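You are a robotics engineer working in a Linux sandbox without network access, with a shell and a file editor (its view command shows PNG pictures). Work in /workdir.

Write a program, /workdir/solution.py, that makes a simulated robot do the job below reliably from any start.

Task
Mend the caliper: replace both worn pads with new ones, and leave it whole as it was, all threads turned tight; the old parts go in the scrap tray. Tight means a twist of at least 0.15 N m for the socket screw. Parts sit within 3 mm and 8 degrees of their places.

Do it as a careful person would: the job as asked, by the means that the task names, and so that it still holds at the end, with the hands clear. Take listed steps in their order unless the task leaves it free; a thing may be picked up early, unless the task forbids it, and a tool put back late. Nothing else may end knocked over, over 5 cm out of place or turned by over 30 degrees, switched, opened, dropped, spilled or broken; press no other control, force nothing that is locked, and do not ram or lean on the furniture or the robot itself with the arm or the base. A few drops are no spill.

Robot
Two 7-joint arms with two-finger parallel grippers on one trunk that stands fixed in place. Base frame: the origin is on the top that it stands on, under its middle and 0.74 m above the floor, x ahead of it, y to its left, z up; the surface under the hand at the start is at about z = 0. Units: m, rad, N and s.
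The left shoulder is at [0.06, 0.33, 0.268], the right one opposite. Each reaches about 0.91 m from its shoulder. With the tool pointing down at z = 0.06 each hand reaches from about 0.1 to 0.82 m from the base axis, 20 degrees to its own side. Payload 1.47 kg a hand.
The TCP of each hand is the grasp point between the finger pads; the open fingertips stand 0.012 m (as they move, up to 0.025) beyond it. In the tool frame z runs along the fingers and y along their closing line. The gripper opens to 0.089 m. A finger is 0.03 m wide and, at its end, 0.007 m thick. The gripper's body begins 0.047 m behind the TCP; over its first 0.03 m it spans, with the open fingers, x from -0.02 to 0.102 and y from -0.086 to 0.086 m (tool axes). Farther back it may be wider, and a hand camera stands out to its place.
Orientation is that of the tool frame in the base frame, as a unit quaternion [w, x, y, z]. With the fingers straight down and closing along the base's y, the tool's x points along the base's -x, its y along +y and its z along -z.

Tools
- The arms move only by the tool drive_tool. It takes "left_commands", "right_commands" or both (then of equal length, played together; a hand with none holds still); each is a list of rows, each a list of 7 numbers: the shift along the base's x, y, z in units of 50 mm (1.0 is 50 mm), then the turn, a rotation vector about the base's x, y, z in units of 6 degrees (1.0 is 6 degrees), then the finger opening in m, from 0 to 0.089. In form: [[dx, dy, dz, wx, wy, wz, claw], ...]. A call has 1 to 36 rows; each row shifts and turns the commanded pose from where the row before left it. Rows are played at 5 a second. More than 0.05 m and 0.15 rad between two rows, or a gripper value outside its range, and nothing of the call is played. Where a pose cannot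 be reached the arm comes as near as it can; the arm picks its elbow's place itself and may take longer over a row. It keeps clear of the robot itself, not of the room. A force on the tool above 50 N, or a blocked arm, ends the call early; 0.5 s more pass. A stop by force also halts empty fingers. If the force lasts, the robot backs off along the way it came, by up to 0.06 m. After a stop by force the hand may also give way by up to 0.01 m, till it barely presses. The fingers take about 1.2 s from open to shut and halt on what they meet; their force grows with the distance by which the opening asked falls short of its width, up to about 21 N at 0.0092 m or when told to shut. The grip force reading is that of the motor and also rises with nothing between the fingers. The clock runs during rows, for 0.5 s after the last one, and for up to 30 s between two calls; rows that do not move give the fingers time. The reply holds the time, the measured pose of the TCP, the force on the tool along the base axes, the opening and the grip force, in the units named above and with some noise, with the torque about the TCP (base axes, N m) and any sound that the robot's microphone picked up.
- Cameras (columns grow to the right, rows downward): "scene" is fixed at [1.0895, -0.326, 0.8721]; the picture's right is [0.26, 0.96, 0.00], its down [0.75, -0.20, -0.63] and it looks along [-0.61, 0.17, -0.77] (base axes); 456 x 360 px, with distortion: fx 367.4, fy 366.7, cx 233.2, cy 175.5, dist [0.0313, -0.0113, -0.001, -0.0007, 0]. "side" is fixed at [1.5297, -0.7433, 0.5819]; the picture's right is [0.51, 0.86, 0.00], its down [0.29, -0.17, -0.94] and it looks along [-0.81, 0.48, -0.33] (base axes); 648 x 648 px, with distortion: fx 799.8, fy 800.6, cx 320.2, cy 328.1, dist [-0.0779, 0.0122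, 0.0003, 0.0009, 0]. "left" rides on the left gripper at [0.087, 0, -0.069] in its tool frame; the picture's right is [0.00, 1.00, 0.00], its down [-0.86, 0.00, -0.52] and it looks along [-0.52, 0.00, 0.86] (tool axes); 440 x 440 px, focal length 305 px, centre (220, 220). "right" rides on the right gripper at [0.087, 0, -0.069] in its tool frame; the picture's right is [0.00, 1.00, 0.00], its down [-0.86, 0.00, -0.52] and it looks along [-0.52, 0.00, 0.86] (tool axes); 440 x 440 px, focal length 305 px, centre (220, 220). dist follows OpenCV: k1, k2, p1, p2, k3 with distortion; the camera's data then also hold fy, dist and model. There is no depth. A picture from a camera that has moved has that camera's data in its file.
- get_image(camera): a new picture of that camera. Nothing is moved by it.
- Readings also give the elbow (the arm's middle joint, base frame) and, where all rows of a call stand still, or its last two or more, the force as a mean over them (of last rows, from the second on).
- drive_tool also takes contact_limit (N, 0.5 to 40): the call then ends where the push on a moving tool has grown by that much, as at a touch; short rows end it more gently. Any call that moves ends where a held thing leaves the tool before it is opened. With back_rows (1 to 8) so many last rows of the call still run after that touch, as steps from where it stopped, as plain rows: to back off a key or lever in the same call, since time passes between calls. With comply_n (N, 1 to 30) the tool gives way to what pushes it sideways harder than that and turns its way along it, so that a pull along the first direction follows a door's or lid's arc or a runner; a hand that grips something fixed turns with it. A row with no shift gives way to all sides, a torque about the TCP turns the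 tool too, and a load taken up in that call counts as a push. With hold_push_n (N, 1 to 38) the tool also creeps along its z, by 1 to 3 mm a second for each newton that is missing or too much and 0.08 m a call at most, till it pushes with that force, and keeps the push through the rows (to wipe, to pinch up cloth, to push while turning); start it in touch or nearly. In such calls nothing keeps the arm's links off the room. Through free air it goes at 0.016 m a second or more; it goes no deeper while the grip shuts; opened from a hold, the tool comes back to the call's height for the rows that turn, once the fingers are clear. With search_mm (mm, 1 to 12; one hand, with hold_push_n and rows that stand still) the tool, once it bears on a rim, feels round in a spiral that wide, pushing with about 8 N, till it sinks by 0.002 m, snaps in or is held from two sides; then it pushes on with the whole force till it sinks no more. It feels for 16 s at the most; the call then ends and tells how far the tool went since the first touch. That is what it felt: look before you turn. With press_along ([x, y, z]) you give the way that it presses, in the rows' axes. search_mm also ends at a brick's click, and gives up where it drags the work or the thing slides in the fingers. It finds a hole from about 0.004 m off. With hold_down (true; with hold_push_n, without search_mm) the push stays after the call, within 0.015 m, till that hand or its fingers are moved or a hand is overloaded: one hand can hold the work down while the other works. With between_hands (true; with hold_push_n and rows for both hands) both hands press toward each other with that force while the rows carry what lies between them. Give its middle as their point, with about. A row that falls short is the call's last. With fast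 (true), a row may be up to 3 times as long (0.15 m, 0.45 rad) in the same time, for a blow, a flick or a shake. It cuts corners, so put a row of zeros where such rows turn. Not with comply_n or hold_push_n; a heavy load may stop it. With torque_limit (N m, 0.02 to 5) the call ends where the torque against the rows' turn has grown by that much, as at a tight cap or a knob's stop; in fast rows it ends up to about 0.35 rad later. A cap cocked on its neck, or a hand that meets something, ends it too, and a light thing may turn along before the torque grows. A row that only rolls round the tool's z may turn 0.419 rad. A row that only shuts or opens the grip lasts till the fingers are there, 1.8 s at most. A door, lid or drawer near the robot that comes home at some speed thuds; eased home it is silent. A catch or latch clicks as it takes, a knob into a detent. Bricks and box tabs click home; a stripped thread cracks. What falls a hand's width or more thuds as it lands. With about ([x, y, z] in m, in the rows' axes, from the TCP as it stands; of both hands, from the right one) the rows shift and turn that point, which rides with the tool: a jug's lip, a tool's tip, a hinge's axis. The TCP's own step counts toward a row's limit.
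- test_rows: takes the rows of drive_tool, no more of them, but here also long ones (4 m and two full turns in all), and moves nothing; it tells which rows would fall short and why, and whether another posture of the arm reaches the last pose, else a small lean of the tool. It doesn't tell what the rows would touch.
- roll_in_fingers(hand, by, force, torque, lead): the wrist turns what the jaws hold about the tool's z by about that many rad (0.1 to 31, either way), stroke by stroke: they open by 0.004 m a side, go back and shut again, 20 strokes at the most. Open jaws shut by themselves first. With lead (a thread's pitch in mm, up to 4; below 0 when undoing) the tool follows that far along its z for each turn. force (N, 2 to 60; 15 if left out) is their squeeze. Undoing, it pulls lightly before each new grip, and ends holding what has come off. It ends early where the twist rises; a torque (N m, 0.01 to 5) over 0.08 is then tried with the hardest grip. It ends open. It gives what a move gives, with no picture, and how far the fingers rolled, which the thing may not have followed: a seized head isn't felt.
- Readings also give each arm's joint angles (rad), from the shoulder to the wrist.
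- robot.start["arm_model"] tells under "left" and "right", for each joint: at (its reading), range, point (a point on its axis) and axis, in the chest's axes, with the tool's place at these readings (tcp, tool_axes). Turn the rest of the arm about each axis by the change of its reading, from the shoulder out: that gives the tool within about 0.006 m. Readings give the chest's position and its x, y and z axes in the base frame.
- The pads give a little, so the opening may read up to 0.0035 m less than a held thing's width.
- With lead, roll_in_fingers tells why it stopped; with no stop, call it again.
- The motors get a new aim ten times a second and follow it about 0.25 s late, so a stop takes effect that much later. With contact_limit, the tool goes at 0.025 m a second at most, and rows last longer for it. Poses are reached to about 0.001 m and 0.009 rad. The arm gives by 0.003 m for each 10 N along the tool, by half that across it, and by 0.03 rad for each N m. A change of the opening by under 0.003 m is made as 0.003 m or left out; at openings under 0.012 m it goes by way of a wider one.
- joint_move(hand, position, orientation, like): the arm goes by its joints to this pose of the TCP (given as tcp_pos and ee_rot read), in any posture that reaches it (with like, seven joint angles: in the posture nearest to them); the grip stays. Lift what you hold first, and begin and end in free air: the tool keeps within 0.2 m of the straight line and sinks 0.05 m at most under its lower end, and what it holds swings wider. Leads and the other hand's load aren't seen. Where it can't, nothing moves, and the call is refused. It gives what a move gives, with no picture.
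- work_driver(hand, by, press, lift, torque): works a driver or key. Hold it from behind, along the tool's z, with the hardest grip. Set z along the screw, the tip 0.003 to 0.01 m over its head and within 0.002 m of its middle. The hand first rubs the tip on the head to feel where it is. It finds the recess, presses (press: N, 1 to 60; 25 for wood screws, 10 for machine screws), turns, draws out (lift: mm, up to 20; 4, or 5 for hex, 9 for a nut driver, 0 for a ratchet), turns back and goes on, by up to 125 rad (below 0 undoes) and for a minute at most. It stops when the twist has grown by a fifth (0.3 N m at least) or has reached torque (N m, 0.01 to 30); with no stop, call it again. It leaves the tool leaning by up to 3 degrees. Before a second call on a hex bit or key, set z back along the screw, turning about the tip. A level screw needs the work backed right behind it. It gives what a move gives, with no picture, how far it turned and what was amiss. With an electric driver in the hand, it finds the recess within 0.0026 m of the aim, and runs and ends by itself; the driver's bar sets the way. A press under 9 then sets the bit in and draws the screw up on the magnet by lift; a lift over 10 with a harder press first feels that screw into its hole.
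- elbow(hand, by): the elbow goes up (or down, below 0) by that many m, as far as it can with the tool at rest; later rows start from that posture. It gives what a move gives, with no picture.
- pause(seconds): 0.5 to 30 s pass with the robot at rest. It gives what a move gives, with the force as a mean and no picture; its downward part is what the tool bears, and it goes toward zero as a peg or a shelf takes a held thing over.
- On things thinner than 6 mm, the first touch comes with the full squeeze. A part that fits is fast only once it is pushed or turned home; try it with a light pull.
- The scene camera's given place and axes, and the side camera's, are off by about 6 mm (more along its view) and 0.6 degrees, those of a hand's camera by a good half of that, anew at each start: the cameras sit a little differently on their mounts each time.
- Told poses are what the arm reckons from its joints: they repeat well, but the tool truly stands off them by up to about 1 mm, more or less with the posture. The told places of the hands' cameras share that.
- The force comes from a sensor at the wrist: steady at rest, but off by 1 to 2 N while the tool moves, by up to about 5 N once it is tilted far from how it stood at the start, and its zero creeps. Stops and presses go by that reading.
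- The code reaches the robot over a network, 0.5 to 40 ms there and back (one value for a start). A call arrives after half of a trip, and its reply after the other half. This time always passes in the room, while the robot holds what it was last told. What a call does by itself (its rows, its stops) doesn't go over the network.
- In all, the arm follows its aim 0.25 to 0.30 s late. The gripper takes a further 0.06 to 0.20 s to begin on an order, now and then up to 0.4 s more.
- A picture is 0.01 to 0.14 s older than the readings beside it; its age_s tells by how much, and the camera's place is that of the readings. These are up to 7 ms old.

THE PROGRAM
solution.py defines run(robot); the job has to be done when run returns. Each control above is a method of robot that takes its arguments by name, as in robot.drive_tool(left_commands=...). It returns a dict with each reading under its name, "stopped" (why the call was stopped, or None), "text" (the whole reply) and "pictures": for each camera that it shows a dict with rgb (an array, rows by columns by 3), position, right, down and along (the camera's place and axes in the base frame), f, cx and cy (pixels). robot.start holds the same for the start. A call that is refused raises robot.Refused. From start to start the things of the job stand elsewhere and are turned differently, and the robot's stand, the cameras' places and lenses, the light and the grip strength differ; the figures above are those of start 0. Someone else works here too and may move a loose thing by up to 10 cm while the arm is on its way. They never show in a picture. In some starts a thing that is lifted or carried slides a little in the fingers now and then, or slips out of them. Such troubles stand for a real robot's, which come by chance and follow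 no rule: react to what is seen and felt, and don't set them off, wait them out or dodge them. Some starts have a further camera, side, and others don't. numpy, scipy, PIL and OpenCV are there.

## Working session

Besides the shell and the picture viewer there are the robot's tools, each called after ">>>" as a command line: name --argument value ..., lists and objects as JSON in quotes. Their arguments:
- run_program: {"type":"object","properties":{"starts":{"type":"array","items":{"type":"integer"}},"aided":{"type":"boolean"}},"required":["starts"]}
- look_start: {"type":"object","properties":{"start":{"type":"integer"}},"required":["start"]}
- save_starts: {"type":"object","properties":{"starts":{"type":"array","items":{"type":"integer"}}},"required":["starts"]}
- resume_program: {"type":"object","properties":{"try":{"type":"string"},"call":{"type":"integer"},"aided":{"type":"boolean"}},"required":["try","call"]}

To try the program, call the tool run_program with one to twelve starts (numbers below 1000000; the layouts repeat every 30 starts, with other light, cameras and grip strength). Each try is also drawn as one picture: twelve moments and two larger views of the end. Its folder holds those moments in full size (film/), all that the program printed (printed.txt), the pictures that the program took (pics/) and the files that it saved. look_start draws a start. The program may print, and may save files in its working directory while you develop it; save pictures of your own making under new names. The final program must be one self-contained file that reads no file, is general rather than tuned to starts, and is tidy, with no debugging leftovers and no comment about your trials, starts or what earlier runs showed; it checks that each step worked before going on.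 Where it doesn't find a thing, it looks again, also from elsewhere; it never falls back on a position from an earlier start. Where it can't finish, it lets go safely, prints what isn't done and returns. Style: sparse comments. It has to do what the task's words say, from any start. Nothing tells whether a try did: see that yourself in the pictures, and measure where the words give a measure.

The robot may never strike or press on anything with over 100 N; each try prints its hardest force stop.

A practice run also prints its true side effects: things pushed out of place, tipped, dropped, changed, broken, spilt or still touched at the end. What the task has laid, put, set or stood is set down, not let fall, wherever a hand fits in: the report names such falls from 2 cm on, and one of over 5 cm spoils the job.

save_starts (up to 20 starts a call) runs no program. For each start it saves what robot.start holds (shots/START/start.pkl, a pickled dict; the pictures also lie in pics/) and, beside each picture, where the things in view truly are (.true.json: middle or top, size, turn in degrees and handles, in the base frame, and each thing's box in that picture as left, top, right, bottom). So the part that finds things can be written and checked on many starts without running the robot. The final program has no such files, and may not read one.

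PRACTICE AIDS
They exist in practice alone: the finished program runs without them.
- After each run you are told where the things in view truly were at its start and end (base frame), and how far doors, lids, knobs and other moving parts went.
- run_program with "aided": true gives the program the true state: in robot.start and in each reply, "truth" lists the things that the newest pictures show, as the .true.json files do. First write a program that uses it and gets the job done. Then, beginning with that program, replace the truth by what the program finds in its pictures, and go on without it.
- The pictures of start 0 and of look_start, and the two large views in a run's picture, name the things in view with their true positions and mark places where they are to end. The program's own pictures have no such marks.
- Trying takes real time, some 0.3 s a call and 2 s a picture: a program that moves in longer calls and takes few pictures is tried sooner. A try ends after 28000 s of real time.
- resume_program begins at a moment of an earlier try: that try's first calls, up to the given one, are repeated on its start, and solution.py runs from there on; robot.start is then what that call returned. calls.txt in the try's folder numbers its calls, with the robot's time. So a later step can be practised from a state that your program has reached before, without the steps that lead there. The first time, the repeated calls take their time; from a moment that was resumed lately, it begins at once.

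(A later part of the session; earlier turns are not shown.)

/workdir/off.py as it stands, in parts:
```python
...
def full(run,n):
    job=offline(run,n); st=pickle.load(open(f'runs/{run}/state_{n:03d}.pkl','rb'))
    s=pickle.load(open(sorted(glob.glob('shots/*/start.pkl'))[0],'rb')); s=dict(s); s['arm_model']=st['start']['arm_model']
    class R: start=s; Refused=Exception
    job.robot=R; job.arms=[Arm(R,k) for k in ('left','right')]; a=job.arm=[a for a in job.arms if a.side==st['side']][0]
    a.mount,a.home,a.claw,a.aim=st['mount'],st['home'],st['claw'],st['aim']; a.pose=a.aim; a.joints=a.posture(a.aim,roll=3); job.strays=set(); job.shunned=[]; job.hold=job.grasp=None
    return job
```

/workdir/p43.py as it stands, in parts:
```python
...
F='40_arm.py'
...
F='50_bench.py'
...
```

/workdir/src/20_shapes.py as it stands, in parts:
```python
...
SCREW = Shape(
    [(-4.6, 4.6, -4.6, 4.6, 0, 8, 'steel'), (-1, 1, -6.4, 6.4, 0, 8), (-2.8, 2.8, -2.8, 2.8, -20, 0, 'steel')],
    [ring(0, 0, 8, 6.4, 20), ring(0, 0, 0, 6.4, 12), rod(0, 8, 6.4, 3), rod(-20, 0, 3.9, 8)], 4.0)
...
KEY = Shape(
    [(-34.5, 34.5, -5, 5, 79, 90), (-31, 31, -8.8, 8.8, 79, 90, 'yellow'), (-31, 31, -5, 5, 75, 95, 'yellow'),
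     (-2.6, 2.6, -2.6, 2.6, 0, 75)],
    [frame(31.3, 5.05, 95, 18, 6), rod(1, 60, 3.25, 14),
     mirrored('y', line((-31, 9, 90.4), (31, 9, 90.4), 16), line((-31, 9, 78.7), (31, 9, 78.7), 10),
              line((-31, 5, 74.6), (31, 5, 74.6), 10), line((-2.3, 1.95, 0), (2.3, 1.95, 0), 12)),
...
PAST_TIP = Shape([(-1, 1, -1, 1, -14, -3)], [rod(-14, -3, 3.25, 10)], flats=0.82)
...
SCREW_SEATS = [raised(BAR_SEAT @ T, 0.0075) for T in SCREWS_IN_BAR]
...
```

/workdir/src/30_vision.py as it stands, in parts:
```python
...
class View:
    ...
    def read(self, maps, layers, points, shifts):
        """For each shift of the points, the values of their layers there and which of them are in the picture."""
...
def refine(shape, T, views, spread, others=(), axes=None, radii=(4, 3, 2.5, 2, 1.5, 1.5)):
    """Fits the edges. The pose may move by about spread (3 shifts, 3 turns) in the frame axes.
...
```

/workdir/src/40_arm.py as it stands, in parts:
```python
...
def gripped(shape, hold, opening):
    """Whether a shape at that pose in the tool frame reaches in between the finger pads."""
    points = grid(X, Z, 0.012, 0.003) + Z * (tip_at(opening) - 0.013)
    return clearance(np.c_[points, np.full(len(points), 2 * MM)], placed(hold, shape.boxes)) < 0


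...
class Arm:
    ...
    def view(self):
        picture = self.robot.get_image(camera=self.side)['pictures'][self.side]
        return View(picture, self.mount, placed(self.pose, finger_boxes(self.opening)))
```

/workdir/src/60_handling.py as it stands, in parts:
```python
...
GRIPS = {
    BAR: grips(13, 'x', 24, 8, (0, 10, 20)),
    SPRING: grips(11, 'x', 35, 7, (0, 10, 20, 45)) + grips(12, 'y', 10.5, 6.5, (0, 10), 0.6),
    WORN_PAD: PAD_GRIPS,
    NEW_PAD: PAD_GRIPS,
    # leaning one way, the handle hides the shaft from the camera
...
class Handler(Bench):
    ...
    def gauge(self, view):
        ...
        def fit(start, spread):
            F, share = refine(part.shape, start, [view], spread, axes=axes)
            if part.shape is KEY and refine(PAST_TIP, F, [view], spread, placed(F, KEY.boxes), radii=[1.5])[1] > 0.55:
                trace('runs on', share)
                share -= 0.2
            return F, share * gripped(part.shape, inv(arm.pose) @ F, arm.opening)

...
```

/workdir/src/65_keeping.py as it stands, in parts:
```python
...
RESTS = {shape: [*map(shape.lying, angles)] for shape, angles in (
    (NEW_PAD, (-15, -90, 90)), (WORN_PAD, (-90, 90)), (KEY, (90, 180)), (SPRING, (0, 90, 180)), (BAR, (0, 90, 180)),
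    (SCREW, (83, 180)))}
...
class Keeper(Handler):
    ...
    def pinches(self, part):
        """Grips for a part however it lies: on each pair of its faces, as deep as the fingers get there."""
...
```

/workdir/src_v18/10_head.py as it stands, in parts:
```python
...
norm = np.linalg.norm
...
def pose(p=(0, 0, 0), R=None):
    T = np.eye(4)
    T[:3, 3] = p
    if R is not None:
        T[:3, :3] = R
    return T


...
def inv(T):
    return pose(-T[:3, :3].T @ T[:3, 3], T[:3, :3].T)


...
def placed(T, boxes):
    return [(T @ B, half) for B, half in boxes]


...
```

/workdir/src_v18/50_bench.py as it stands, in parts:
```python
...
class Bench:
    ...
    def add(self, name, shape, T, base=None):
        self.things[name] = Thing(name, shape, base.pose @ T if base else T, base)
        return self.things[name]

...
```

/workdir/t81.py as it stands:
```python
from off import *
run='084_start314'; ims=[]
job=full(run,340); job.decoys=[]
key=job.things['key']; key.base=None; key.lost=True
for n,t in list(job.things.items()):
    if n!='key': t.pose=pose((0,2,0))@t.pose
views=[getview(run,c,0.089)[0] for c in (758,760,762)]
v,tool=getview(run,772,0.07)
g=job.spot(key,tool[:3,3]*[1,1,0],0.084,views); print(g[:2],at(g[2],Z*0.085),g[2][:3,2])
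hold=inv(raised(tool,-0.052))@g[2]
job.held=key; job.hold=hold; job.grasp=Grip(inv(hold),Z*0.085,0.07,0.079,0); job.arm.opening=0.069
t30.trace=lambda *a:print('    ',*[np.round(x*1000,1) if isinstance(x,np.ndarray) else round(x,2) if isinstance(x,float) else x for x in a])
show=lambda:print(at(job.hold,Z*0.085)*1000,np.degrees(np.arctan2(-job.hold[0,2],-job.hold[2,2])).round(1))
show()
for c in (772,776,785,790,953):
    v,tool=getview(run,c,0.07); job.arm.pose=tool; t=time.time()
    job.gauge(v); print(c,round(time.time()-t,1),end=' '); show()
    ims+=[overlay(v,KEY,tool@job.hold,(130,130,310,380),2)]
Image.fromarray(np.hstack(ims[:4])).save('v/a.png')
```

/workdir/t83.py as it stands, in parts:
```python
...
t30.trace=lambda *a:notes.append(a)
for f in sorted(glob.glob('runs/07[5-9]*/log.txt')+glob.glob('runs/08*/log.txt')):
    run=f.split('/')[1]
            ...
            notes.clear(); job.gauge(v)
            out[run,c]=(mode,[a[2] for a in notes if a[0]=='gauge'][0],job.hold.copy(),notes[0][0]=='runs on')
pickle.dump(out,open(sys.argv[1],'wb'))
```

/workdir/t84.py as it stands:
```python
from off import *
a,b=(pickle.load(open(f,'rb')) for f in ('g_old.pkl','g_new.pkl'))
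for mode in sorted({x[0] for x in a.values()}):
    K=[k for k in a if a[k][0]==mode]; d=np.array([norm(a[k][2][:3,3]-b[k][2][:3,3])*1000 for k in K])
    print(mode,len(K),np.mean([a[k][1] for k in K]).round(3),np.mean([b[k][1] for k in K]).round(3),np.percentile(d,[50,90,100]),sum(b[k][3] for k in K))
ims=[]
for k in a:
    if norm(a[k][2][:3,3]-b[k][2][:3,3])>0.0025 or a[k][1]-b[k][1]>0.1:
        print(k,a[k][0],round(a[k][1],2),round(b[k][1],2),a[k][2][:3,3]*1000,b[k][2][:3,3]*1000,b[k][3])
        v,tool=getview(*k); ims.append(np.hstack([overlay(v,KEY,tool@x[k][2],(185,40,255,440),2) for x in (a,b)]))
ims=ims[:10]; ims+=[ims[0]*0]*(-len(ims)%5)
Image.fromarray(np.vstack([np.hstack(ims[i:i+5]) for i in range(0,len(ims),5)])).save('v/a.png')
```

```bash
cd /workdir && cat src/20_shapes.py src/30_vision.py
```

```text
# ---------------------------------------------------------------- shapes (mm)

def line(a, b, count, aside=0.0):
    """Points on a straight edge, each with the edge's direction and how far aside it shows, from wherever it is seen."""
    a, b = np.array(a, float), np.array(b, float)
    along = (b - a) / norm(b - a)
    return np.c_[np.linspace(a + 1.2 * along, b - 1.2 * along, count), np.tile(np.r_[along, aside], (count, 1))]


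def rod(bottom, top, radius, count):
    return np.vstack([line((0, 0, bottom), (0, 0, top), count, aside) for aside in (-radius, radius)])


def outline(corners, counts):
    return np.vstack([line(a, b, n) for a, b, n in zip(corners, corners[1:], counts) if n])


def frame(x, y, z, nx, ny):
    return outline([(-x, -y, z), (x, -y, z), (x, y, z), (-x, y, z), (-x, -y, z)], (nx, ny, nx, ny))


def ring(x, y, z, radius, count=16):
    c, s = np.cos(np.arange(count) * 2 * np.pi / count), np.sin(np.arange(count) * 2 * np.pi / count)
    return np.c_[x + radius * c, y + radius * s, z + 0 * c, -s, c, 0 * c, 0 * c]


def mirrored(axes, *edges):
    edges = np.vstack(edges)
    for axis in axes:
        edges = np.vstack([edges, edges * (1 - 2 * (np.arange(7) % 3 == 'xy'.index(axis)))])
    return edges


def twinned(axes, *blocks):
    blocks = list(blocks)
    for k in (2 * 'xy'.index(axis) for axis in axes):
        blocks += [b[:k] + (-b[k + 1], -b[k]) + b[k + 2:] for b in blocks if b[k] != -b[k + 1]]
    return blocks


# bounds of hue (degrees), saturation and brightness against the bench's
TINTS = {
    'red': ((-8, 10), (0.42, 2), (0.15, 9)),
    'orange': ((13, 26), (0.55, 2), (0.5, 9)),
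    'yellow': ((38, 56), (0.45, 2), (0.6, 9)),
    'wood': ((25, 37), (0.3, 0.65), (0.3, 9)),
    'brown': ((11, 25), (0.42, 0.75), (0.15, 1.05)),
    'blue': ((212, 240), (0.35, 2), (0.12, 9)),
    'slate': ((195, 235), (0.08, 0.4), (0.15, 0.8)),
    'black': ((-99, 399), (-1, 0.3), (-1, 0.62)),
    'white': ((-99, 399), (-1, 0.14), (1.1, 9)),
    'steel': ((-99, 399), (-1, 0.3), (0.2, 9)),
}
TINT = {name: k for k, name in enumerate(TINTS)}


class Shape:
    """Boxes for clearance and hiding, sharp edges for fitting and coloured dots for searching."""

    def __init__(self, blocks, edges, pitch=8.0, flats=1.0):
        self.boxes, self.section = [box(*b[:6]) for b in blocks], np.diag([flats, 1, 1])
        self.edges = np.vstack(edges) * [MM, MM, MM, 1, 1, 1, MM]
        self.corners = np.vstack([at(B, CORNERS * half) for B, half in self.boxes])
        self.middle = (self.corners.min(0) + self.corners.max(0)) / 2
        dots = [np.zeros((0, 4))]
        for b in (b for b in blocks if len(b) > 6):
            lo, hi = np.array(b[0:6:2], float), np.array(b[1:6:2], float)
            counts = np.maximum(np.round((hi - lo) / pitch), 1).astype(int)
            grid = [l + (h - l) * (np.arange(n) + 0.5) / n for l, h, n in zip(lo, hi, counts)]
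            for axis, bound in itertools.product(range(3), (lo, hi)):
                face = grid[:axis] + [[bound[axis]]] + grid[axis + 1:]
                dots.append(list(itertools.product(*face, [TINT[b[6]]])))
        dots = np.vstack(dots)
        self.dots, self.tints = dots[:, :3] * MM, dots[:, 3].astype(int)

    def joined(self, other, T):
        """This shape with another one standing at T in it."""
        both = copy.copy(self)
        both.boxes = self.boxes + placed(T, other.boxes)
        moved = np.c_[at(T, other.edges[:, :3]), other.edges[:, 3:6] @ T[:3, :3].T, other.edges[:, 6]]
        both.edges = np.vstack([self.edges, moved])
        both.dots, both.tints = np.vstack([self.dots, at(T, other.dots)]), np.r_[self.tints, other.tints]
        return both

    def resting(self, T):
        """The pose, turned like T, in which it touches the bench with its middle over the origin."""
        T = pose(R=T[:3, :3]) @ pose(-self.middle)
        return raised(T, -at(T, self.corners)[:, 2].min())

    def lying(self, angle):
        """The resting pose in which it is tipped by that many degrees about its longer level axis."""
        return self.resting(spin((X, Y)[np.ptp(self.corners[:, :2], axis=0).argmax()] * rad(angle)))


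def pad_shape(tint, lining):
    """Origin under the middle of the back plate; the lining faces +y."""
    plate = outline([(0, 2.5, 68), (15, 2.5, 68), (15, 2.5, 52), (52, 2.5, 52), (52, 2.5, 0), (0, 2.5, 0)],
                    (5, 4, 10, 12, 10))
    face = outline([(1, lining, 49), (42, lining, 49), (42, lining, 5), (1, lining, 5)], (8, 6, 4))
    ends = [line((52, -2.5, z), (52, 2.5, z), 4) for z in (2, 50)]
    ends += [line((42, 2.5, z), (42, lining, z), int(lining / 2)) for z in (5, 49)]
    return Shape(
        [(-52, 52, -2.5, 2.5, 0, 52, tint), (-15, 15, -2.5, 2.5, 52, 68, tint), (-42, 42, 2.5, lining, 5, 49)],
        [mirrored('xy', plate), mirrored('x', face, *ends)], 5.0)


# x runs along the pads and y along the bar; the origin is on the bench
BOLTS = twinned('xy', (101, 119, 53, 71, 0, 14))
CALIPER = Shape(
    twinned('xy', (-127, 127, -80, 80, 0, 6, 'slate'), (-96, 96, -58, 58, 6, 36, 'slate'),
            (-81, 81, 30, 49, 30, 84.5, 'red'), (55, 81, -30, 30, 30, 84.5, 'red'),
            (20, 52, 49, 68, 42, 74, 'red'), (-17, 17, 45, 76, 45, 108.8, 'red'),
            (14, 17, 45, 76, 108.8, 114.6), (-17, 17, 73, 76, 108.8, 114.6),
            (43.2, 54.6, -20.3, 20.3, 40, 85.3), (-43, 43, -9, 9, 30, 72))
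    + BOLTS + [(66, 76, 33, 43, 84, 100), (-76, -66, -43, -33, 84, 100)],
    [mirrored('x', outline([(43.2, -20.3, 85.3), (54.6, -20.3, 85.3), (54.6, 20.3, 85.3), (43.2, 20.3, 85.3),
                            (43.2, -20.3, 85.3)], (5, 14, 5, 14)), line((81.7, -36, 84.1), (81.7, 36, 84.1), 16)),
     mirrored('xy', line((20, 49.5, 84.1), (68, 49.5, 84.1), 10), line((17, 46, 114.6), (17, 74, 114.6), 10)),
     mirrored('y', line((-50, 29.7, 85.1), (50, 29.7, 85.1), 20), line((-13, 76, 114.6), (13, 76, 114.6), 10),
              ring(0, 58, 108.8, 4.7))], 14.0)
BAR = Shape(
    twinned('y', (-12, 12, -71, 71, 0, 11.3, 'black'), (-12, 12, -32, 32, 11.3, 19.5, 'black'),
            (-12, 12, 32, 37, 11.3, 15.4)),
    [mirrored('xy', outline([(0, 32.1, 19.5), (12, 32.1, 19.5), (12, 0, 19.5)], (4, 10)),
              outline([(0, 42, 11.3), (12, 42, 11.3), (12, 71, 11.3), (0, 71, 11.3)], (4, 8, 4)),
              outline([(12, 0, 0), (12, 71, 0), (0, 71, 0)], (12, 4)))])
SCREW = Shape(
    [(-4.6, 4.6, -4.6, 4.6, 0, 8, 'steel'), (-1, 1, -6.4, 6.4, 0, 8), (-2.8, 2.8, -2.8, 2.8, -20, 0, 'steel')],
    [ring(0, 0, 8, 6.4, 20), ring(0, 0, 0, 6.4, 12), rod(0, 8, 6.4, 3), rod(-20, 0, 3.9, 8)], 4.0)
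SPRING = Shape(
    twinned('x', (-17.6, 17.6, -5.2, 5.2, 0, 18, 'steel'), (17.6, 40, -6.6, 6.6, -0.4, 1.2)),
    [frame(17.6, 5.25, 18, 10, 4), mirrored('y', line((-17, 5.25, 0), (17, 5.25, 0), 6)),
     mirrored('xy', outline([(17.6, 5.25, 18), (17.6, 5.25, 1.2), (17.6, 6.6, 1.2), (40.1, 6.6, 1.2), (40.1, 0, 1.2)],
                            (5, 0, 7, 3)))], 5.0)
WORN_PAD, NEW_PAD = pad_shape('brown', 7.5), pad_shape('blue', 13.8)
# origin at the tip; the handle lies along x, across the shaft's flats
KEY = Shape(
    [(-34.5, 34.5, -5, 5, 79, 90), (-31, 31, -8.8, 8.8, 79, 90, 'yellow'), (-31, 31, -5, 5, 75, 95, 'yellow'),
     (-2.6, 2.6, -2.6, 2.6, 0, 75)],
    [frame(31.3, 5.05, 95, 18, 6), rod(1, 60, 3.25, 14),
     mirrored('y', line((-31, 9, 90.4), (31, 9, 90.4), 16), line((-31, 9, 78.7), (31, 9, 78.7), 10),
              line((-31, 5, 74.6), (31, 5, 74.6), 10), line((-2.3, 1.95, 0), (2.3, 1.95, 0), 12)),
     mirrored('x', line((35, -5, 90.4), (35, 5, 90.4), 6), line((35, -5, 78.7), (35, 5, 78.7), 6),
              line((1.95, -2.3, 0), (1.95, 2.3, 0), 12))], 6.0, 0.82)
SHAFT = Shape([(-1, 1, -1, 1, 0, 66, 'black'), (-33, 33, -8, 8, 76, 94)], [rod(1, 60, 3.25, 14)], 6.0)
PAST_TIP = Shape([(-1, 1, -1, 1, -14, -3)], [rod(-14, -3, 3.25, 10)], flats=0.82)
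HOLDER = Shape(
    [(-65.8, 65.8, -24.9, 24.9, 0, 35.8, 'wood')],
    [frame(65.9, 25, 35.8, 20, 10), frame(65.9, 25, 0, 12, 6),
     ring(-35, 0, 35.8, 5.1, 12), ring(11.4, 0, 35.8, 5.4, 12), ring(47.2, 0, 35.8, 5.4, 12)], 12.0)
RACK = Shape(
    twinned('xy', (-66, 66, 34.7, 48, 0, 25.8, 'wood'), (-66, 66, -14.7, 14.7, 0, 25.8, 'wood'),
            (54.3, 66, 14.7, 34.7, 0, 25.8, 'wood'), (-66, 66, -48, 48, 0, 5.8)),
    [frame(66.1, 48.1, 25.8, 20, 16), frame(66.1, 48.1, 0, 12, 10),
     mirrored('y', frame(54.3, 10, 25.8, 14, 5) + [0, 24.7, 0, 0, 0, 0, 0])], 12.0)
TRAY = Shape(
    twinned('xy', (-85, 85, -85, 85, 0, 4, 'orange'), (-85, 85, 80, 85, 4, 30, 'orange'),
            (80, 85, -80, 80, 4, 30, 'orange')),
    [frame(85, 85, 30, 20, 20), frame(85, 85, 0, 12, 12)], 22.0)
BOARD = Shape(
    [(-210, 210, 0, 4, 0, 302), (-190, -115, 0, 0, 158, 178, 'red'), (-75, 25, 0, 0, 25, 52, 'red'),
     (72, 88, 0, 0, 25, 95, 'red'), (165, 180, 0, 0, 25, 95, 'red'), (30, 200, 0, 0, 275, 295, 'white'),
     (-200, 200, 0, 0, 132, 148, 'white'), (42, 66, 0, 0, 10, 120, 'white'), (186, 206, 0, 0, 10, 120, 'white')],
    [outline([(-210, 0, 0), (210, 0, 0), (210, 0, 302), (-210, 0, 302), (-210, 0, 0)], (30, 24, 30, 24))], 14.0)
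BOARD_SEAT = pose((0, -0.096, 0.003), turn(X * -0.524))
LEAFLET = Shape([(-210, 210, -92, 96, 0, 2), (-3, 3, -20, 80, 0, 120)],
                [line((-210, -92, 0), (210, -92, 0), 2)]).joined(BOARD, BOARD_SEAT)
LEAFLET_BERTH = placed(BOARD_SEAT, [box(-218, 218, -8, 12, 55, 310)]) + [box(-11, 11, -28, 88, 0, 128)]

BAR_SEAT = pose((0, 0, 0.109))
SCREWS_IN_BAR = [pose((0, s * 0.058, 0.011)) for s in (-1, 1)]
SCREW_SEATS = [raised(BAR_SEAT @ T, 0.0075) for T in SCREWS_IN_BAR]
LOOSE_HEADS = [box(*b) for b in twinned('y', (-8, 8, 50, 66, 11, 30))]
SPRING_SEATS = [pose((0, s * 0.0241, 0.09)) for s in (-1, 1)]
PAD_SEATS = [flat(0, -0.0243, 0, 0.038), flat(0, 0.0243, np.pi, 0.038)]
NEW_PAD_SEATS = [T @ pose(Y * -0.4 * MM) for T in PAD_SEATS]
PADS_IN_RACK = [pose((0, s * 0.0247 - 0.00625, 0.0058), turn(X * -0.075)) for s in (-1, 1)]
KEY_IN_HOLDER = flat(-0.035, 0, np.pi / 2, 0.006)

# ---------------------------------------------------------------- pictures

def camera_pose(picture):
    u, _, vt = np.linalg.svd(np.c_[picture['right'], picture['down'], picture['along']])
    return pose(picture['position'], u @ vt)


class View:
    """One picture with its camera's pose and the boxes of the hand that may hide things in it."""

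    def __init__(self, picture, mount=np.eye(4), blinds=()):
        self.rgb = np.asarray(picture['rgb'])[..., :3]
        self.told = camera_pose(picture)
        self.camera = self.told @ mount
        self.focal = float(picture['f']), float(picture.get('fy', picture['f']))
        self.centre = float(picture['cx']) - 0.5, float(picture['cy']) - 0.5
        self.dist = [float(k) for k in picture.get('dist', (0, 0))[:2]]
        self.size = np.array(self.rgb.shape[1::-1])
        self.blinds = list(blinds)
        self.tone = cv2.GaussianBlur(np.sqrt(self.rgb.astype(np.float32) / 255 + 0.02), (0, 0), 0.7)

    def pixels(self, x, y, z):
        """Columns and rows of points given in the camera's frame."""
        z = np.maximum(z, 1e-3)
        x, y = np.clip(x / z, -1.5, 1.5), np.clip(y / z, -1.5, 1.5)
        if any(self.dist):
            r2 = x * x + y * y
            bulge = 1 + r2 * (self.dist[0] + self.dist[1] * r2)
            x, y = x * bulge, y * bulge
        return x * self.focal[0] + self.centre[0], y * self.focal[1] + self.centre[1]

    def project(self, points, camera=None):
        return np.transpose(self.pixels(*at(inv(self.camera if camera is None else camera), points).T))

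    def inside(self, uv, rim=3):
        return ((uv > rim) & (uv < self.size - 1 - rim)).all(-1)

    def read(self, maps, layers, points, shifts):
        """For each shift of the points, the values of their layers there and which of them are in the picture."""
        to_camera, (width, height) = inv(self.camera), self.size.tolist()
        u, v = self.pixels(*(np.float32(at(to_camera, points).T[:, None])
                             + np.float32(to_camera[:3, :3] @ shifts.T)[..., None]))
        inside = (u > 1) & (u < width - 2) & (v > 1) & (v < height - 2)
        cells = ((v + 0.5).astype(np.int32) + np.int32(layers * height)) * width + (u + 0.5).astype(np.int32)
        return maps.take(cells, mode='clip'), inside

    @cached_property
    def tint_maps(self):
        """For each tint, how well each pixel suits it, from 0 to 255."""
        rgb = cv2.GaussianBlur(self.rgb.astype(np.float32), (0, 0), 0.8) + 2
        plain = (rgb.max(2) < 1.35 * rgb.min(2)) & (rgb.mean(2) > 60)
        rgb = rgb / np.median(rgb[plain] if plain.any() else rgb.reshape(-1, 3), axis=0)
        hue, *rest = cv2.split(cv2.cvtColor(rgb.astype(np.float32), cv2.COLOR_RGB2HSV))
        planes = [(hue + 60) % 360 - 60] + rest
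        return np.array([np.uint8(255 * np.prod([np.clip(np.minimum(plane - lo, hi - plane) / blur + 0.5, 0, 1)
                                                 for plane, (lo, hi), blur in zip(planes, bounds, (6, 0.1, 0.15))], 0))
                         for bounds in TINTS.values()])

    @cached_property
    def edge_maps(self):
        """For eight directions, the distance in eighths of a pixel to an edge that runs across it."""
        gx, gy = (cv2.Sobel(self.tone, -1, *d, scale=1 / 8) for d in ((1, 0), (0, 1)))
        xx, xy, yy = (gx * gx).sum(2), (gx * gy).sum(2), (gy * gy).sum(2)
        strength, angle = np.sqrt(xx + yy), 0.5 * np.arctan2(2 * xy, xx - yy)
        v, u = np.indices(strength.shape, np.float32)
        sides = [cv2.remap(strength, u + s * np.cos(angle), v + s * np.sin(angle), cv2.INTER_LINEAR) for s in (-1, 1)]
        crest = (strength >= np.maximum(*sides)) & (strength > 0.014)
        edges = [crest & (np.abs(np.cos(angle - k * np.pi / 8)) > np.cos(0.3)) for k in range(8)]
        return np.array([np.uint8(np.minimum(cv2.distanceTransform(np.uint8(~edge), cv2.DIST_L2, 3), 31) * 8 + 0.5)
                         for edge in edges])

    def without(self, boxes):
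        """This view with all clues wiped out where the boxes show."""
        mask, view = np.zeros(self.rgb.shape[:2], np.uint8), copy.copy(self)
        for B, half in boxes:
            cv2.fillConvexPoly(mask, cv2.convexHull(np.int32(self.project(at(B, CORNERS * half)))), 255)
        view.tint_maps, view.edge_maps = self.tint_maps & ~mask, self.edge_maps | mask
        return view

    def edges_of(self, shape, T, others):
        """The shape's edge points that show, with their pixels and the normals there."""
        points, ways = at(T, shape.edges[:, :3]), shape.edges[:, 3:6] @ T[:3, :3].T
        sides = np.cross(ways, points - self.camera[:3, 3])
        sides *= shape.edges[:, 6:] / (norm(sides, axis=1, keepdims=True) + 1e-9)
        points = points + sides @ (T[:3, :3] @ shape.section @ T[:3, :3].T)
        shows = ~hidden(self.camera[:3, 3], points, placed(T, shape.boxes) + others + self.blinds)
        uv = self.project(points[shows])
        along = self.project(points[shows] + ways[shows] * MM) - uv
        normals = along[:, ::-1] * [-1, 1] / (norm(along, axis=1, keepdims=True) + 1e-9)
        return points[shows], uv, normals

    def edge_offsets(self, uv, normals, radius):
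        """How far along each normal the likeliest edge lies, and a weight for it."""
        steps = np.arange(-radius - 1, radius + 1.01, 0.25)
        probe = (uv[:, None] + normals[:, None] * steps[:, None]).astype(np.float32)
        tone = cv2.remap(self.tone, probe[..., 0], probe[..., 1], cv2.INTER_CUBIC)
        rise, steps = norm(tone[:, 4:] - tone[:, :-4], axis=2), steps[3:-3]
        before, mid, after = rise[:, :-2], rise[:, 1:-1], rise[:, 2:]
        merit = (mid >= before) * (mid > after) * np.minimum(mid, 0.12) * np.exp(-0.85 * (steps / radius) ** 2)
        best = np.arange(len(uv)), merit.argmax(1)
        fine = 0.125 * (before - after)[best] / np.minimum((before - 2 * mid + after)[best], -1e-9)
        found = (merit[best] > 0) & (mid[best] > 0.015) & self.inside(uv)
        return steps[best[1]] + np.clip(fine, -0.25, 0.25), found * np.minimum(mid[best] / 0.06, 1)


def grid(a, b, span, step):
    """Shifts on a square lattice in the plane of the directions a and b."""
    ticks = np.arange(-round(span / step), round(span / step) + 1) * step
    return (ticks[:, None, None] * a + ticks[:, None] * b).reshape(-1, 3)


def thinned(count, most):
    return np.linspace(0, count - 1, min(count, most)).astype(int)


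def matches(shape, poses, shifts, views, others=(), blur=2 * MM, colours=True):
    """Tries each pose with each shift, by edges and colours. Yields scores (0 to 1) and poses well apart, best first."""
    table, middle, colours = [], poses[0][:3, 3], colours and len(shape.dots) > 0
    views, steel = [view for view in views if view.inside(view.project(middle), -250)], all(shape.tints == TINT['steel'])
    for T in poses:
        total, count = np.zeros((2, 2, len(shifts)))
        for view in views:
            points, _, normals = view.edges_of(shape, T, list(others))
            layers = np.round(np.arctan2(normals[:, 1], normals[:, 0]) / (np.pi / 8)).astype(int) % 8
            reach = np.clip(blur * view.focal[0] / norm(middle - view.camera[:3, 3]), 1, 8)
            clues = [(view.edge_maps, layers, points, np.exp(-0.5 * (np.arange(256) / 8 / reach) ** 2))]
            if colours:
                dots = at(T, shape.dots)
                shows = ~hidden(view.camera[:3, 3], dots, placed(T, shape.boxes) + list(others) + view.blinds)
                clues.append((view.tint_maps, shape.tints[shows], dots[shows], np.arange(256) / 255))
            for k, (maps, layers, points, worth) in enumerate(clues):
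                some = thinned(len(points), 120)
                values, inside = view.read(maps, layers[some], points[some], shifts)
                total[k] += (np.float32(worth).take(values) * inside).sum(1)
                count[k] += inside.sum(1)
        scores = (total / (count + 12))[:1 + (colours and not steel)].mean(0)
        if steel:
            # grey is no sign of a steel part, but any other colour tells against one
            scores *= (total[1] + 3) / (count[1] + 3)
        table.append(scores)
    scores, choices = np.max(table, 0), np.argmax(table, 0)
    while scores.max() >= 0:
        k = scores.argmax()
        yield scores[k], pose(shifts[k]) @ poses[choices[k]]
        scores[norm(shifts - shifts[k], axis=1) < 0.015] = -1


def scan(*args, **options):
    return next(matches(*args, **options))


def refine(shape, T, views, spread, others=(), axes=None, radii=(4, 3, 2.5, 2, 1.5, 1.5)):
    """Fits the edges. The pose may move by about spread (3 shifts, 3 turns) in the frame axes.

    Gives the pose and the share of the edge points that lie on an edge."""
    axes = flat(*T[:2, 3], yaw_of(T), T[2, 3]) if axes is None else axes
    start, twist, share = T, np.zeros(6), 0.0
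    for radius in radii:
        A, b, hits = [np.diag(1 / np.asarray(spread))], [-twist / spread], []
        for view in views:
            points, uv, normals = view.edges_of(shape, T, list(others))
            if not view.inside(uv).any():
                continue
            offsets, weights = view.edge_offsets(uv, normals, radius)
            hits += list(((np.abs(offsets) < 0.9) & (weights > 0.3))[view.inside(uv)])
            ways = [np.tile(w, (len(uv), 1)) for w in axes[:3, :3].T]
            ways += [np.cross(w, points - axes[:3, 3]) for w in ways]
            slopes = np.array([((view.project(points + w * 1e-5) - uv) * normals).sum(1) / 1e-5 for w in ways]).T
            weights = np.sqrt(weights / (1 + (offsets / (0.35 * radius)) ** 2)) / 0.7
            A.append(slopes * weights[:, None])
            b.append(offsets * weights)
        twist = twist + np.linalg.lstsq(np.vstack(A), np.concatenate(b), rcond=None)[0]
        T = axes @ nudged(np.eye(4), twist) @ inv(axes) @ start
        share = sum(hits) / (len(hits) + 5)
    return T, share


def spread_of(x, y, z, rx, ry, rz):
    """A spread from mm and degrees."""
    return np.r_[np.array([x, y, z]) * MM, rad([rx, ry, rz])]


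STANDING = spread_of(5, 5, 0.4, 0.15, 0.15, 4)


def yawed(T, angles):
    return [nudged(T, np.r_[0, 0, 0, 0, 0, a]) for a in rad(angles)]


def search(shape, poses, views, span, others=()):
    """Finds a thing that stands on the bench within span of one of the poses."""
    _, T = scan(shape, poses, grid(X, Y, span, 6 * MM), views, others, 4 * MM)
    return scan(shape, yawed(T, np.arange(-8, 9, 2)), grid(X, Y, 7.5 * MM, 1.5 * MM), views, others, 1.2 * MM)


def sight(shape, T, view, spread, others):
    """Fits a shape near the pose T. Gives the pose and the share of its edges that match."""
    fit = partial(refine, shape, views=[view], spread=spread, others=others, radii=(3, 2.5, 2, 1.5, 1.5))
    poses = yawed(T, np.degrees(spread[5]) * np.array([0, -1, -0.5, 0.5, 1]))
    shifts = grid(X, Y, 2 * spread[0], spread[0] / 3)
    found = [fit(scan(shape, poses, shifts, [view], others, spread[0] / 3, colours)[1]) for colours in (True, False)]
    kept, moved = fit(T), max(found, key=lambda pair: pair[1])
    return moved if moved[1] > kept[1] + 0.05 else kept


def climb(shape, T, views, others):
    """Fits a shape that may lie any way, from a rough pose. Gives the pose and the share of its edges that match."""
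    cube = np.array(list(itertools.product(range(-2, 3), repeat=3)))
    for step in np.array([4, 4, 3, 3, 2, 2, 1.5, 1]) * MM:
        middle = pose(at(T, shape.middle))
        turns = [middle @ spin(way * step * 55) @ inv(middle) @ T for way in np.vstack([0 * X, X, Y, Z, -X, -Y, -Z])]
        _, T = scan(shape, turns, cube * step, views, others, step * 0.8)
    return refine(shape, T, views, spread_of(2, 2, 2, 3, 3, 3), others, pose(at(T, shape.middle)))


def likely_spots(views, tint, height, width, centre, radius):
    """The places on the bench, within radius of centre, where most of a colour shows at that height."""
    x, y = np.meshgrid(*(np.arange(-radius, radius, 0.01) + c for c in centre[:2]))
    total, seen = np.zeros(x.shape), np.full(x.shape, 0.5)
    for view in views:
        values, inside = view.read(view.tint_maps, TINT[tint], np.c_[x.flat, y.flat, 0 * x.ravel()], Z[None] * height)
        total, seen = total + (values * inside).reshape(x.shape), seen + inside.reshape(x.shape)
    heat, spots = cv2.GaussianBlur(total / seen, (0, 0), width / 0.03), []
    heat[np.hypot(x - centre[0], y - centre[1]) > radius] = -1
    peaks = heat >= cv2.dilate(heat, np.ones((3, 3)))
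    for allowed in [True] * 5 + [peaks] * 3:
        k = np.where(allowed, heat, -2).argmax()
        spots.append((x.flat[k], y.flat[k]))
        heat[np.hypot(x - x.flat[k], y - y.flat[k]) < max(0.6 * width, 0.05)] = -1
    return spots


def mount_from(shape, T, views):
    """The hand camera's true pose against its told one, and the pose of the shape, from several views."""
    points = shape.edges[::4, :3]
    targets = []
    for view in views:
        _, own = search(shape, yawed(T, (-10, 0, 10)), [view], 24 * MM)
        own, share = refine(shape, own, [view], spread_of(4, 4, 6, 1, 1, 2), axes=own @ pose(Z * 0.1),
                            radii=(5, 4, 3, 3, 2, 2, 1.5, 1.5))
        if share > 0.5:
            targets.append((view, view.project(at(own, points))))
    if len(targets) < 3:
        return None
    spread = np.r_[spread_of(4, 4, 5, 0.6, 0.6, 0.6), spread_of(30, 30, 0.3, 0.05, 0.05, 20)]

    def misses(x):
        mount, stand = nudged(np.eye(4), (x * spread)[:6]), nudged(T, (x * spread)[6:])
        return np.concatenate([x] + [0.2 * (view.project(at(stand, points), view.told @ mount) - uv).ravel()
                                     for view, uv in targets])

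    x = least_squares(misses, np.zeros(12), loss='soft_l1').x
    if np.sqrt(np.mean(misses(x)[12:] ** 2)) / 0.2 > 1.2:
        return None
    return nudged(np.eye(4), (x * spread)[:6]), nudged(T, (x * spread)[6:])
```

```bash
cd /workdir && cat off.py | head -60; sed -i "s/trace('runs on', share)/trace('runs on', share, float(F[:3, 2] @ (view.pose[:3, 3] - F[:3, 3]) \/ norm(view.pose[:3, 3] - F[:3, 3])))/" src/60_handling.py; grep -n "class View" -A14 src/30_vision.py | head -30
```

```text
from t41 import *
import t30
t30.trace=lambda *a:None
np.set_printoptions(precision=2,suppress=True,linewidth=200)
def full(run,n):
    job=offline(run,n); st=pickle.load(open(f'runs/{run}/state_{n:03d}.pkl','rb'))
    s=pickle.load(open(sorted(glob.glob('shots/*/start.pkl'))[0],'rb')); s=dict(s); s['arm_model']=st['start']['arm_model']
    class R: start=s; Refused=Exception
    job.robot=R; job.arms=[Arm(R,k) for k in ('left','right')]; a=job.arm=[a for a in job.arms if a.side==st['side']][0]
    a.mount,a.home,a.claw,a.aim=st['mount'],st['home'],st['claw'],st['aim']; a.pose=a.aim; a.joints=a.posture(a.aim,roll=3); job.strays=set(); job.shunned=[]; job.hold=job.grasp=None
    return job
9:class View:
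10-    """One picture with its camera's pose and the boxes of the hand that may hide things in it."""
11-
12-    def __init__(self, picture, mount=np.eye(4), blinds=()):
13-        self.rgb = np.asarray(picture['rgb'])[..., :3]
14-        self.told = camera_pose(picture)
15-        self.camera = self.told @ mount
16-        self.focal = float(picture['f']), float(picture.get('fy', picture['f']))
17-        self.centre = float(picture['cx']) - 0.5, float(picture['cy']) - 0.5
18-        self.dist = [float(k) for k in picture.get('dist', (0, 0))[:2]]
19-        self.size = np.array(self.rgb.shape[1::-1])
20-        self.blinds = list(blinds)
21-        self.tone = cv2.GaussianBlur(np.sqrt(self.rgb.astype(np.float32) / 255 + 0.02), (0, 0), 0.7)
22-
23-    def pixels(self, x, y, z):
```

```bash
cd /workdir && sed -i "s/view.pose\[:3, 3\]/view.camera[:3, 3]/g" src/60_handling.py && head -20 t30.py && head -20 t41.py && cat build.py && python3 t81.py 2>&1 | tail -60
```

```text
import sys,glob,pickle,json
src=''.join(open(f).read() for f in sorted(glob.glob(__import__('os').environ.get('SRC','src')+'/*.py'))); exec(src)
def trace(*a): pass
from pic import pics
from PIL import Image
def getview(run,call,opening=0.0177):
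    st=pickle.load(open(sorted(glob.glob(f'runs/{run}/state_*.pkl'))[0],'rb'))
    f=pics(run)[call]; d=json.load(open(f[:-4]+'.json')); d['rgb']=np.array(Image.open(f))
    tool=camera_pose(d)@inv(pose((0.00115,-0.0004,0))@CAMERA_IN_TOOL)
    return View(d,st['mount'],placed(tool,finger_boxes(opening))),tool
def overlay(view,shape,T,crop,s):
    x0,y0,x1,y1=crop
    im=cv2.resize(np.uint8(np.sqrt(view.rgb[y0:y1,x0:x1]/255)*255),None,fx=s,fy=s,interpolation=cv2.INTER_CUBIC)
    if shape is not None:
        p,uv,n=view.edges_of(shape,T,[])
        for u,v in uv: cv2.circle(im,(int((u-x0+.5)*s),int((v-y0+.5)*s)),2,(255,0,0),-1)
    return im
if __name__=='__main__':
    ims=[]
    for run,call in (('042_start156',32),('042_start156',85),('042_start156',137),('042_start157',32)):
from t30 import *
import t30,time
t30.trace=print
def offline(run,n):
    st=pickle.load(open(f'runs/{run}/state_{n:03d}.pkl','rb'))
    job=object.__new__(Job); job.things={}; job.held=None
    for n,s,T,b in st['things']: job.add(n,globals()[s],T)
    for n,s,T,b in st['things']: job.things[n].base=b and job.things[b]
    for t in job.things.values(): t.seats=[(job.things[b],T) for b,T in st['seats'][t.name]]
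    return job
if __name__=='__main__':
    shape=FIRST_LOOKS['rack'][0]; v,_=getview('051_start164',22,0.089)
    print(sight(shape,flat(0.7196,-0.4673,rad(82.98)),v,STANDING,[])[1])
    job=offline('051_start173',99); key=job.things['key']; key.lost=True; key.base=None
    views=[getview('051_start173',c,0.089)[0] for c in (266,268,271)]
    for dz in (0.003,-0.02):
        key.pose=flat(*job.head(1)[:2],rad(100),HEAD_TOP+dz); t=time.time()
        f=job.spot(key,key.pose[:3,3]*[1,1,0],0.15,views); print(f[:2],at(f[2],KEY.middle),f[2][:3,2],time.time()-t)
    ims=[overlay(v,KEY,f[2],(0,0,440,440),1) for v in views]
    Image.fromarray(np.hstack(ims)).save('v/a.png')
import sys,glob,base64,re
src=''.join(open(f).read() for f in sorted(glob.glob('src/*.py')))
if len(sys.argv)>1 and sys.argv[1]!='final':
    src+=open('devtail.py').read()
    if len(sys.argv)>2: src+='\nBLOB=%r\n'%base64.b64encode(open(sys.argv[2],'rb').read()).decode()
    src+=open(sys.argv[1]).read()
else:
    src=re.sub(r' as trouble:\n(\s*trace\()',r':\n\1',src)
    src=''.join(l for l in src.splitlines(True) if not re.match(r'\s*trace\(',l))
    assert 'trace' not in src
compile(src,'s','exec'); open('solution.py','w').write(src); print(src.count('\n'),'lines')
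(np.float64(1.555320401913002), np.float64(0.7702970297029703)) [0.48 0.12 0.01] [-0.66  0.75 -0.  ]
[-11.23  -0.59   9.6 ] 26.0
     gauge wide 0 0.39 0.64 [  0.8  -2.1   0.2 -12.6 -14.5  -1.2]
     gauge wide 1 0.64 0.71 [  0.9  -2.1   0.1 -16.9 -17.2  -1. ]
     gauge wide 1 0.71 0.75 [  0.9  -2.1   0.2 -20.4 -19.4  -0.7]
     runs on 0.44 0.72
     runs on 0.57 0.81
     runs on 0.57 0.79
     gauge key 0.75 [-2.1  0.7  0.2 -1.1 28.1 -0.8] 0.07
     SLID
772 0.6 [-12.26   0.04  12.53] 27.6
     gauge wide 0 0.47 0.79 [ -0.2  -0.6  -2.3 -11.3   2.9  -1.1]
     gauge key 0.79 [-0.5  0.3 -2.3  5.2 10.4 -1.2] 0.07
     SLID
776 0.1 [-11.64  -0.06  14.89] 28.2
     gauge key 0.8 [ 0.1  0.  -0.   0.4  0.   1.1] 0.07
785 0.0 [-11.64  -0.06  14.89] 28.2
     gauge key 0.79 [ 0.4  0.   0.   0.1 -2.   1.1] 0.07
790 0.0 [-11.64  -0.06  14.89] 28.2
     gauge wide 0 0.5 0.76 [ 0.9 -1.8  3.1  8.8 -4.8  0.7]
     runs on 0.47 0.76
     runs on 0.62 0.71
     gauge key 0.76 [-2.  -0.4  3.1 -6.6 -7.6  0.7] 0.07
     SLID
953 0.5 [-10.48   0.07  10.94] 27.8
```

```bash
cd /workdir && sed -e "s#glob.glob('runs/07\[5-9\]\*/log.txt')+glob.glob('runs/08\*/log.txt')#sum([glob.glob('runs/%s/log.txt'%r) for r in ('078_start258','081_start265','081_start266','082_start278','075_start284','082_start287')],[])#" -e "s#^            out\[run,c\]=.*#            if notes[0][0]=='runs on': print(run,c,mode,notes[0])#" t83.py > t85.py && python3 t85.py /tmp/x.pkl
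```

```text
078_start258 367 n0 ('runs on', np.float64(0.3037974683544304), 0.882097553292843)
078_start258 398 e ('runs on', np.float64(0.308411214953271), 0.995314997916997)
078_start258 401 e ('runs on', np.float64(0.9448818897637795), 0.9842322834361598)
081_start265 63 e ('runs on', np.float64(0.9448818897637795), 0.9849216102695775)
081_start265 628 e ('runs on', np.float64(0.4336283185840708), 0.9934570733821407)
081_start265 633 e ('runs on', np.float64(0.9285714285714286), 0.9860417019077363)
081_start266 458 e ('runs on', np.float64(0.8613138686131386), 0.9830758030473778)
082_start287 61 e ('runs on', np.float64(0.48484848484848486), 0.9810180588206463)
082_start287 64 e ('runs on', np.float64(0.3522012578616352), 0.9179879228574808)
082_start287 95 e ('runs on', np.float64(0.2620689655172414), 0.800644372331977)
082_start287 328 e ('runs on', np.float64(0.6357142857142857), 0.5946166667568424)
082_start287 348 n0 ('runs on', np.float64(0.35802469135802467), 0.9038266834979828)
082_start287 393 n0 ('runs on', np.float64(0.4457831325301205), 0.8994629660417977)
082_start287 721 e ('runs on', np.float64(0.30612244897959184), 0.7757233757469786)
082_start287 786 n0 ('runs on', np.float64(0.4939759036144578), 0.881339868168962)
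```

```bash
cd /workdir && cat > p61.py <<'EOF'
from ed import sub
import re
s=open('src/60_handling.py').read()
a=s.index("            if part.shape is KEY and refine(PAST_TIP"); b=s.index("            return F, share * gripped")
s=s[:a]+"""            ray = view.camera[:3, 3] - F[:3, 3]
            if part.shape is KEY and F[:3, 2] @ ray < 0.95 * norm(ray):
                share -= 0.2 * (refine(PAST_TIP, F, [view], spread, placed(F, KEY.boxes), radii=[1.5])[1] > 0.55)
"""+s[b:]
open('src/60_handling.py','w').write(s)
EOF
python3 p61.py && sed -i "s/,notes\[0\]\[0\]=='runs on')/,False)/" t83.py && (python3 t81.py | grep -v '^   ' & python3 t83.py g_new.pkl; wait) && python3 t84.py; grep -n "def gripped" -A14 src/*.py; cat both.sh; sed -n 1,40p t68.py
```

```text
(np.float64(1.555320401913002), np.float64(0.7702970297029703)) [0.48 0.12 0.01] [-0.66  0.75 -0.  ]
[-11.23  -0.59   9.6 ] 26.0
772 0.6 [-12.26   0.04  12.53] 27.6
776 0.1 [-11.64  -0.06  14.89] 28.2
785 0.0 [-11.64  -0.06  14.89] 28.2
790 0.0 [-11.64  -0.06  14.89] 28.2
953 0.6 [-10.48   0.07  10.94] 27.8
e 119 0.787 0.814 [ 0.13  1.5  54.08] 0
n0 297 0.798 0.798 [0.   0.02 2.43] 0
n10 45 0.841 0.843 [0.   0.02 0.05] 0
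n20 97 0.809 0.809 [ 0.    0.   19.32] 0
('075_start284', 33) n20 0.66 0.69 [-13.42  -0.08  93.78] [-30.92   0.04  85.58] False
('081_start267', 57) e 0.71 0.82 [85.13  1.16 16.86] [86.84  0.87 14.16] False
('082_start278', 388) e 0.71 0.84 [-85.39   0.    11.19] [-85.34   0.16   6.31] False
('082_start278', 393) e 0.7 0.76 [-85.17   0.52  14.92] [-85.34   0.16   6.31] False
('082_start278', 396) e 0.6 0.68 [-85.26   0.45  13.73] [-85.34   0.16   6.31] False
('082_start287', 95) e 0.69 0.67 [23.32 -1.41 89.37] [63.25 -1.44 52.9 ] False
('082_start287', 99) e 0.81 0.84 [57.72 -1.53 82.04] [63.25 -1.44 52.9 ] False
('082_start287', 108) e 0.73 0.81 [57.72 -1.53 82.04] [63.63 -1.49 51.87] False
src/40_arm.py:49:def gripped(shape, hold, opening):
src/40_arm.py-50-    """Whether a shape at that pose in the tool frame reaches in between the finger pads."""
src/40_arm.py-51-    points = grid(X, Z, 0.012, 0.003) + Z * (tip_at(opening) - 0.013)
src/40_arm.py-52-    return clearance(np.c_[points, np.full(len(points), 2 * MM)], placed(hold, shape.boxes)) < 0
src/40_arm.py-53-
src/40_arm.py-54-
src/40_arm.py-55-def balls_at(T, balls):
src/40_arm.py-56-    return np.c_[at(T, balls[:, :3]), balls[:, 3]]
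src/40_arm.py-57-
src/40_arm.py-58-
src/40_arm.py-59-class Arm:
src/40_arm.py-60-    """One arm: its readings, its kinematics and its moves."""
src/40_arm.py-61-
src/40_arm.py-62-    def __init__(self, robot, side):
src/40_arm.py-63-        self.robot, self.side = robot, side
#!/bin/bash
(python3 $1 0 "$2" > o1.txt 2>&1 & python3 $1 1 "$2" > o2.txt 2>&1; wait); cat o1.txt o2.txt | sort | sed 's/  */ /g' | cut -c1-150
from t41 import *
import t30,re
t30.trace=lambda *a:None
np.set_printoptions(precision=3,suppress=True,linewidth=200)
cases=[]
for f in sorted(glob.glob('runs/0[5678]*/log.txt')):
    run=f.split('/')[1]; seen=[]
    for l in open(f):
        m=re.match(r'\[(\d+) \d+s\] hunt ((?:%s)(?: \d)?) ([\d.]+) ([\d.]+) (\w+) \[(.*?)\]'%sys.argv[2],l)
        if not m or float(m[4])<0.6: continue
        mid=np.array(m[6].split(),float)
        if len(seen)>1 or any(norm(mid-o)<0.02 for o in seen): continue
        seen.append(mid); cases.append((run,int(m[1]),m[2],m[3][:4],mid))
if 'spring' in sys.argv[2]: cases+=[('081_start263',n,'spring 1','-',np.array([0.604,-0.206,0.091])) for n in (388,418)]
for run,n,name,merit,mid in cases[int(sys.argv[1])::2]:
    S=[int(x[x.index('state_')+6:-4]) for x in glob.glob(f'runs/{run}/state_*.pkl')]
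    try: job=offline(run,max([x for x in S if x<n] or [min(S)]))
    except Exception as e: continue
    if name not in job.things: job.add(name,SCREW,SCREW_SEATS[int(name[-1])-1],job.things['caliper'])
    part=job.things[name]; part.lost=True; cs=sorted(c for c in pics(run) if c<=n); out=[]; t=time.time()
    for calls,span,off in ((cs[-6:-3],0.15,0.04),(cs[-3:],0.084,0.011)):
        views=[getview(run,c,0.089)[0] for c in calls]
        part.pose=pose(mid+[0.02,0.03,0.1]); g=job.spot(part,(mid+off)*[1,1,0],span,views)
        out+=['|',np.round(g[:2],2),int(norm(at(g[2],part.shape.middle)-mid)*1000)]
    print(run[:3]+run[9:],n,name,merit,mid[2],*out,'|',round(time.time()-t),flush=True)
```

```bash
cd /workdir && cat > t86.py <<'EOF'
from off import *
for s,gs in GRIPS.items(): print(len(gs),sum(not gripped(s,inv(g.tool),g.width-d) for g in gs for d in (0,0.003)))
job=full('084_start314',340); job.decoys=[]
job.add('screw 1',SCREW,SCREW_SEATS[0],job.things['caliper'])
for n in ('key','bar','spring 1','new pad 1','worn pad 1','screw 1'):
    p=job.things[n]; keep=p.pose; bad=tot=0
    for r in RESTS[p.shape]:
        p.pose=pose((0.5,0.9,0))@r
        for g in job.pinches(p): tot+=1; bad+=not gripped(p.shape,inv(g.tool),g.width-0.001)
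    p.pose=keep; print(n,tot,bad)
EOF
python3 t86.py; time ./both.sh t68.py 'screw|spring'
```

```text
10 0
20 0
40 0
40 0
10 0
20 0
key 2462 0
bar 1772 0
spring 1 2180 0
new pad 1 1553 0
worn pad 1 778 0
screw 1 1002 0
 ~~~~~~~~^^^^^^^^^^^^^^^^^^^^^^^^^^^^^^^^^^^
 ~~~~~~~~^^^^^^^^^^^^^^^^^^^^^^^^^^^^^^^^^^^
 part.pose=pose(mid+[0.02,0.03,0.1]); g=job.spot(part,(mid+off)*[1,1,0],span,views)
 part.pose=pose(mid+[0.02,0.03,0.1]); g=job.spot(part,(mid+off)*[1,1,0],span,views)
 File "/workdir/t68.py", line 23, in <module>
 File "/workdir/t68.py", line 23, in <module>
 File "<string>", line 1602, in note
 File "<string>", line 1602, in note
 File "<string>", line 1612, in spot
 File "<string>", line 1612, in spot
AttributeError: 'Job' object has no attribute 'decoys'
AttributeError: 'Job' object has no attribute 'decoys'
Traceback (most recent call last):
Traceback (most recent call last):
real	0m1.127s
user	0m1.920s
sys	0m0.209s
```

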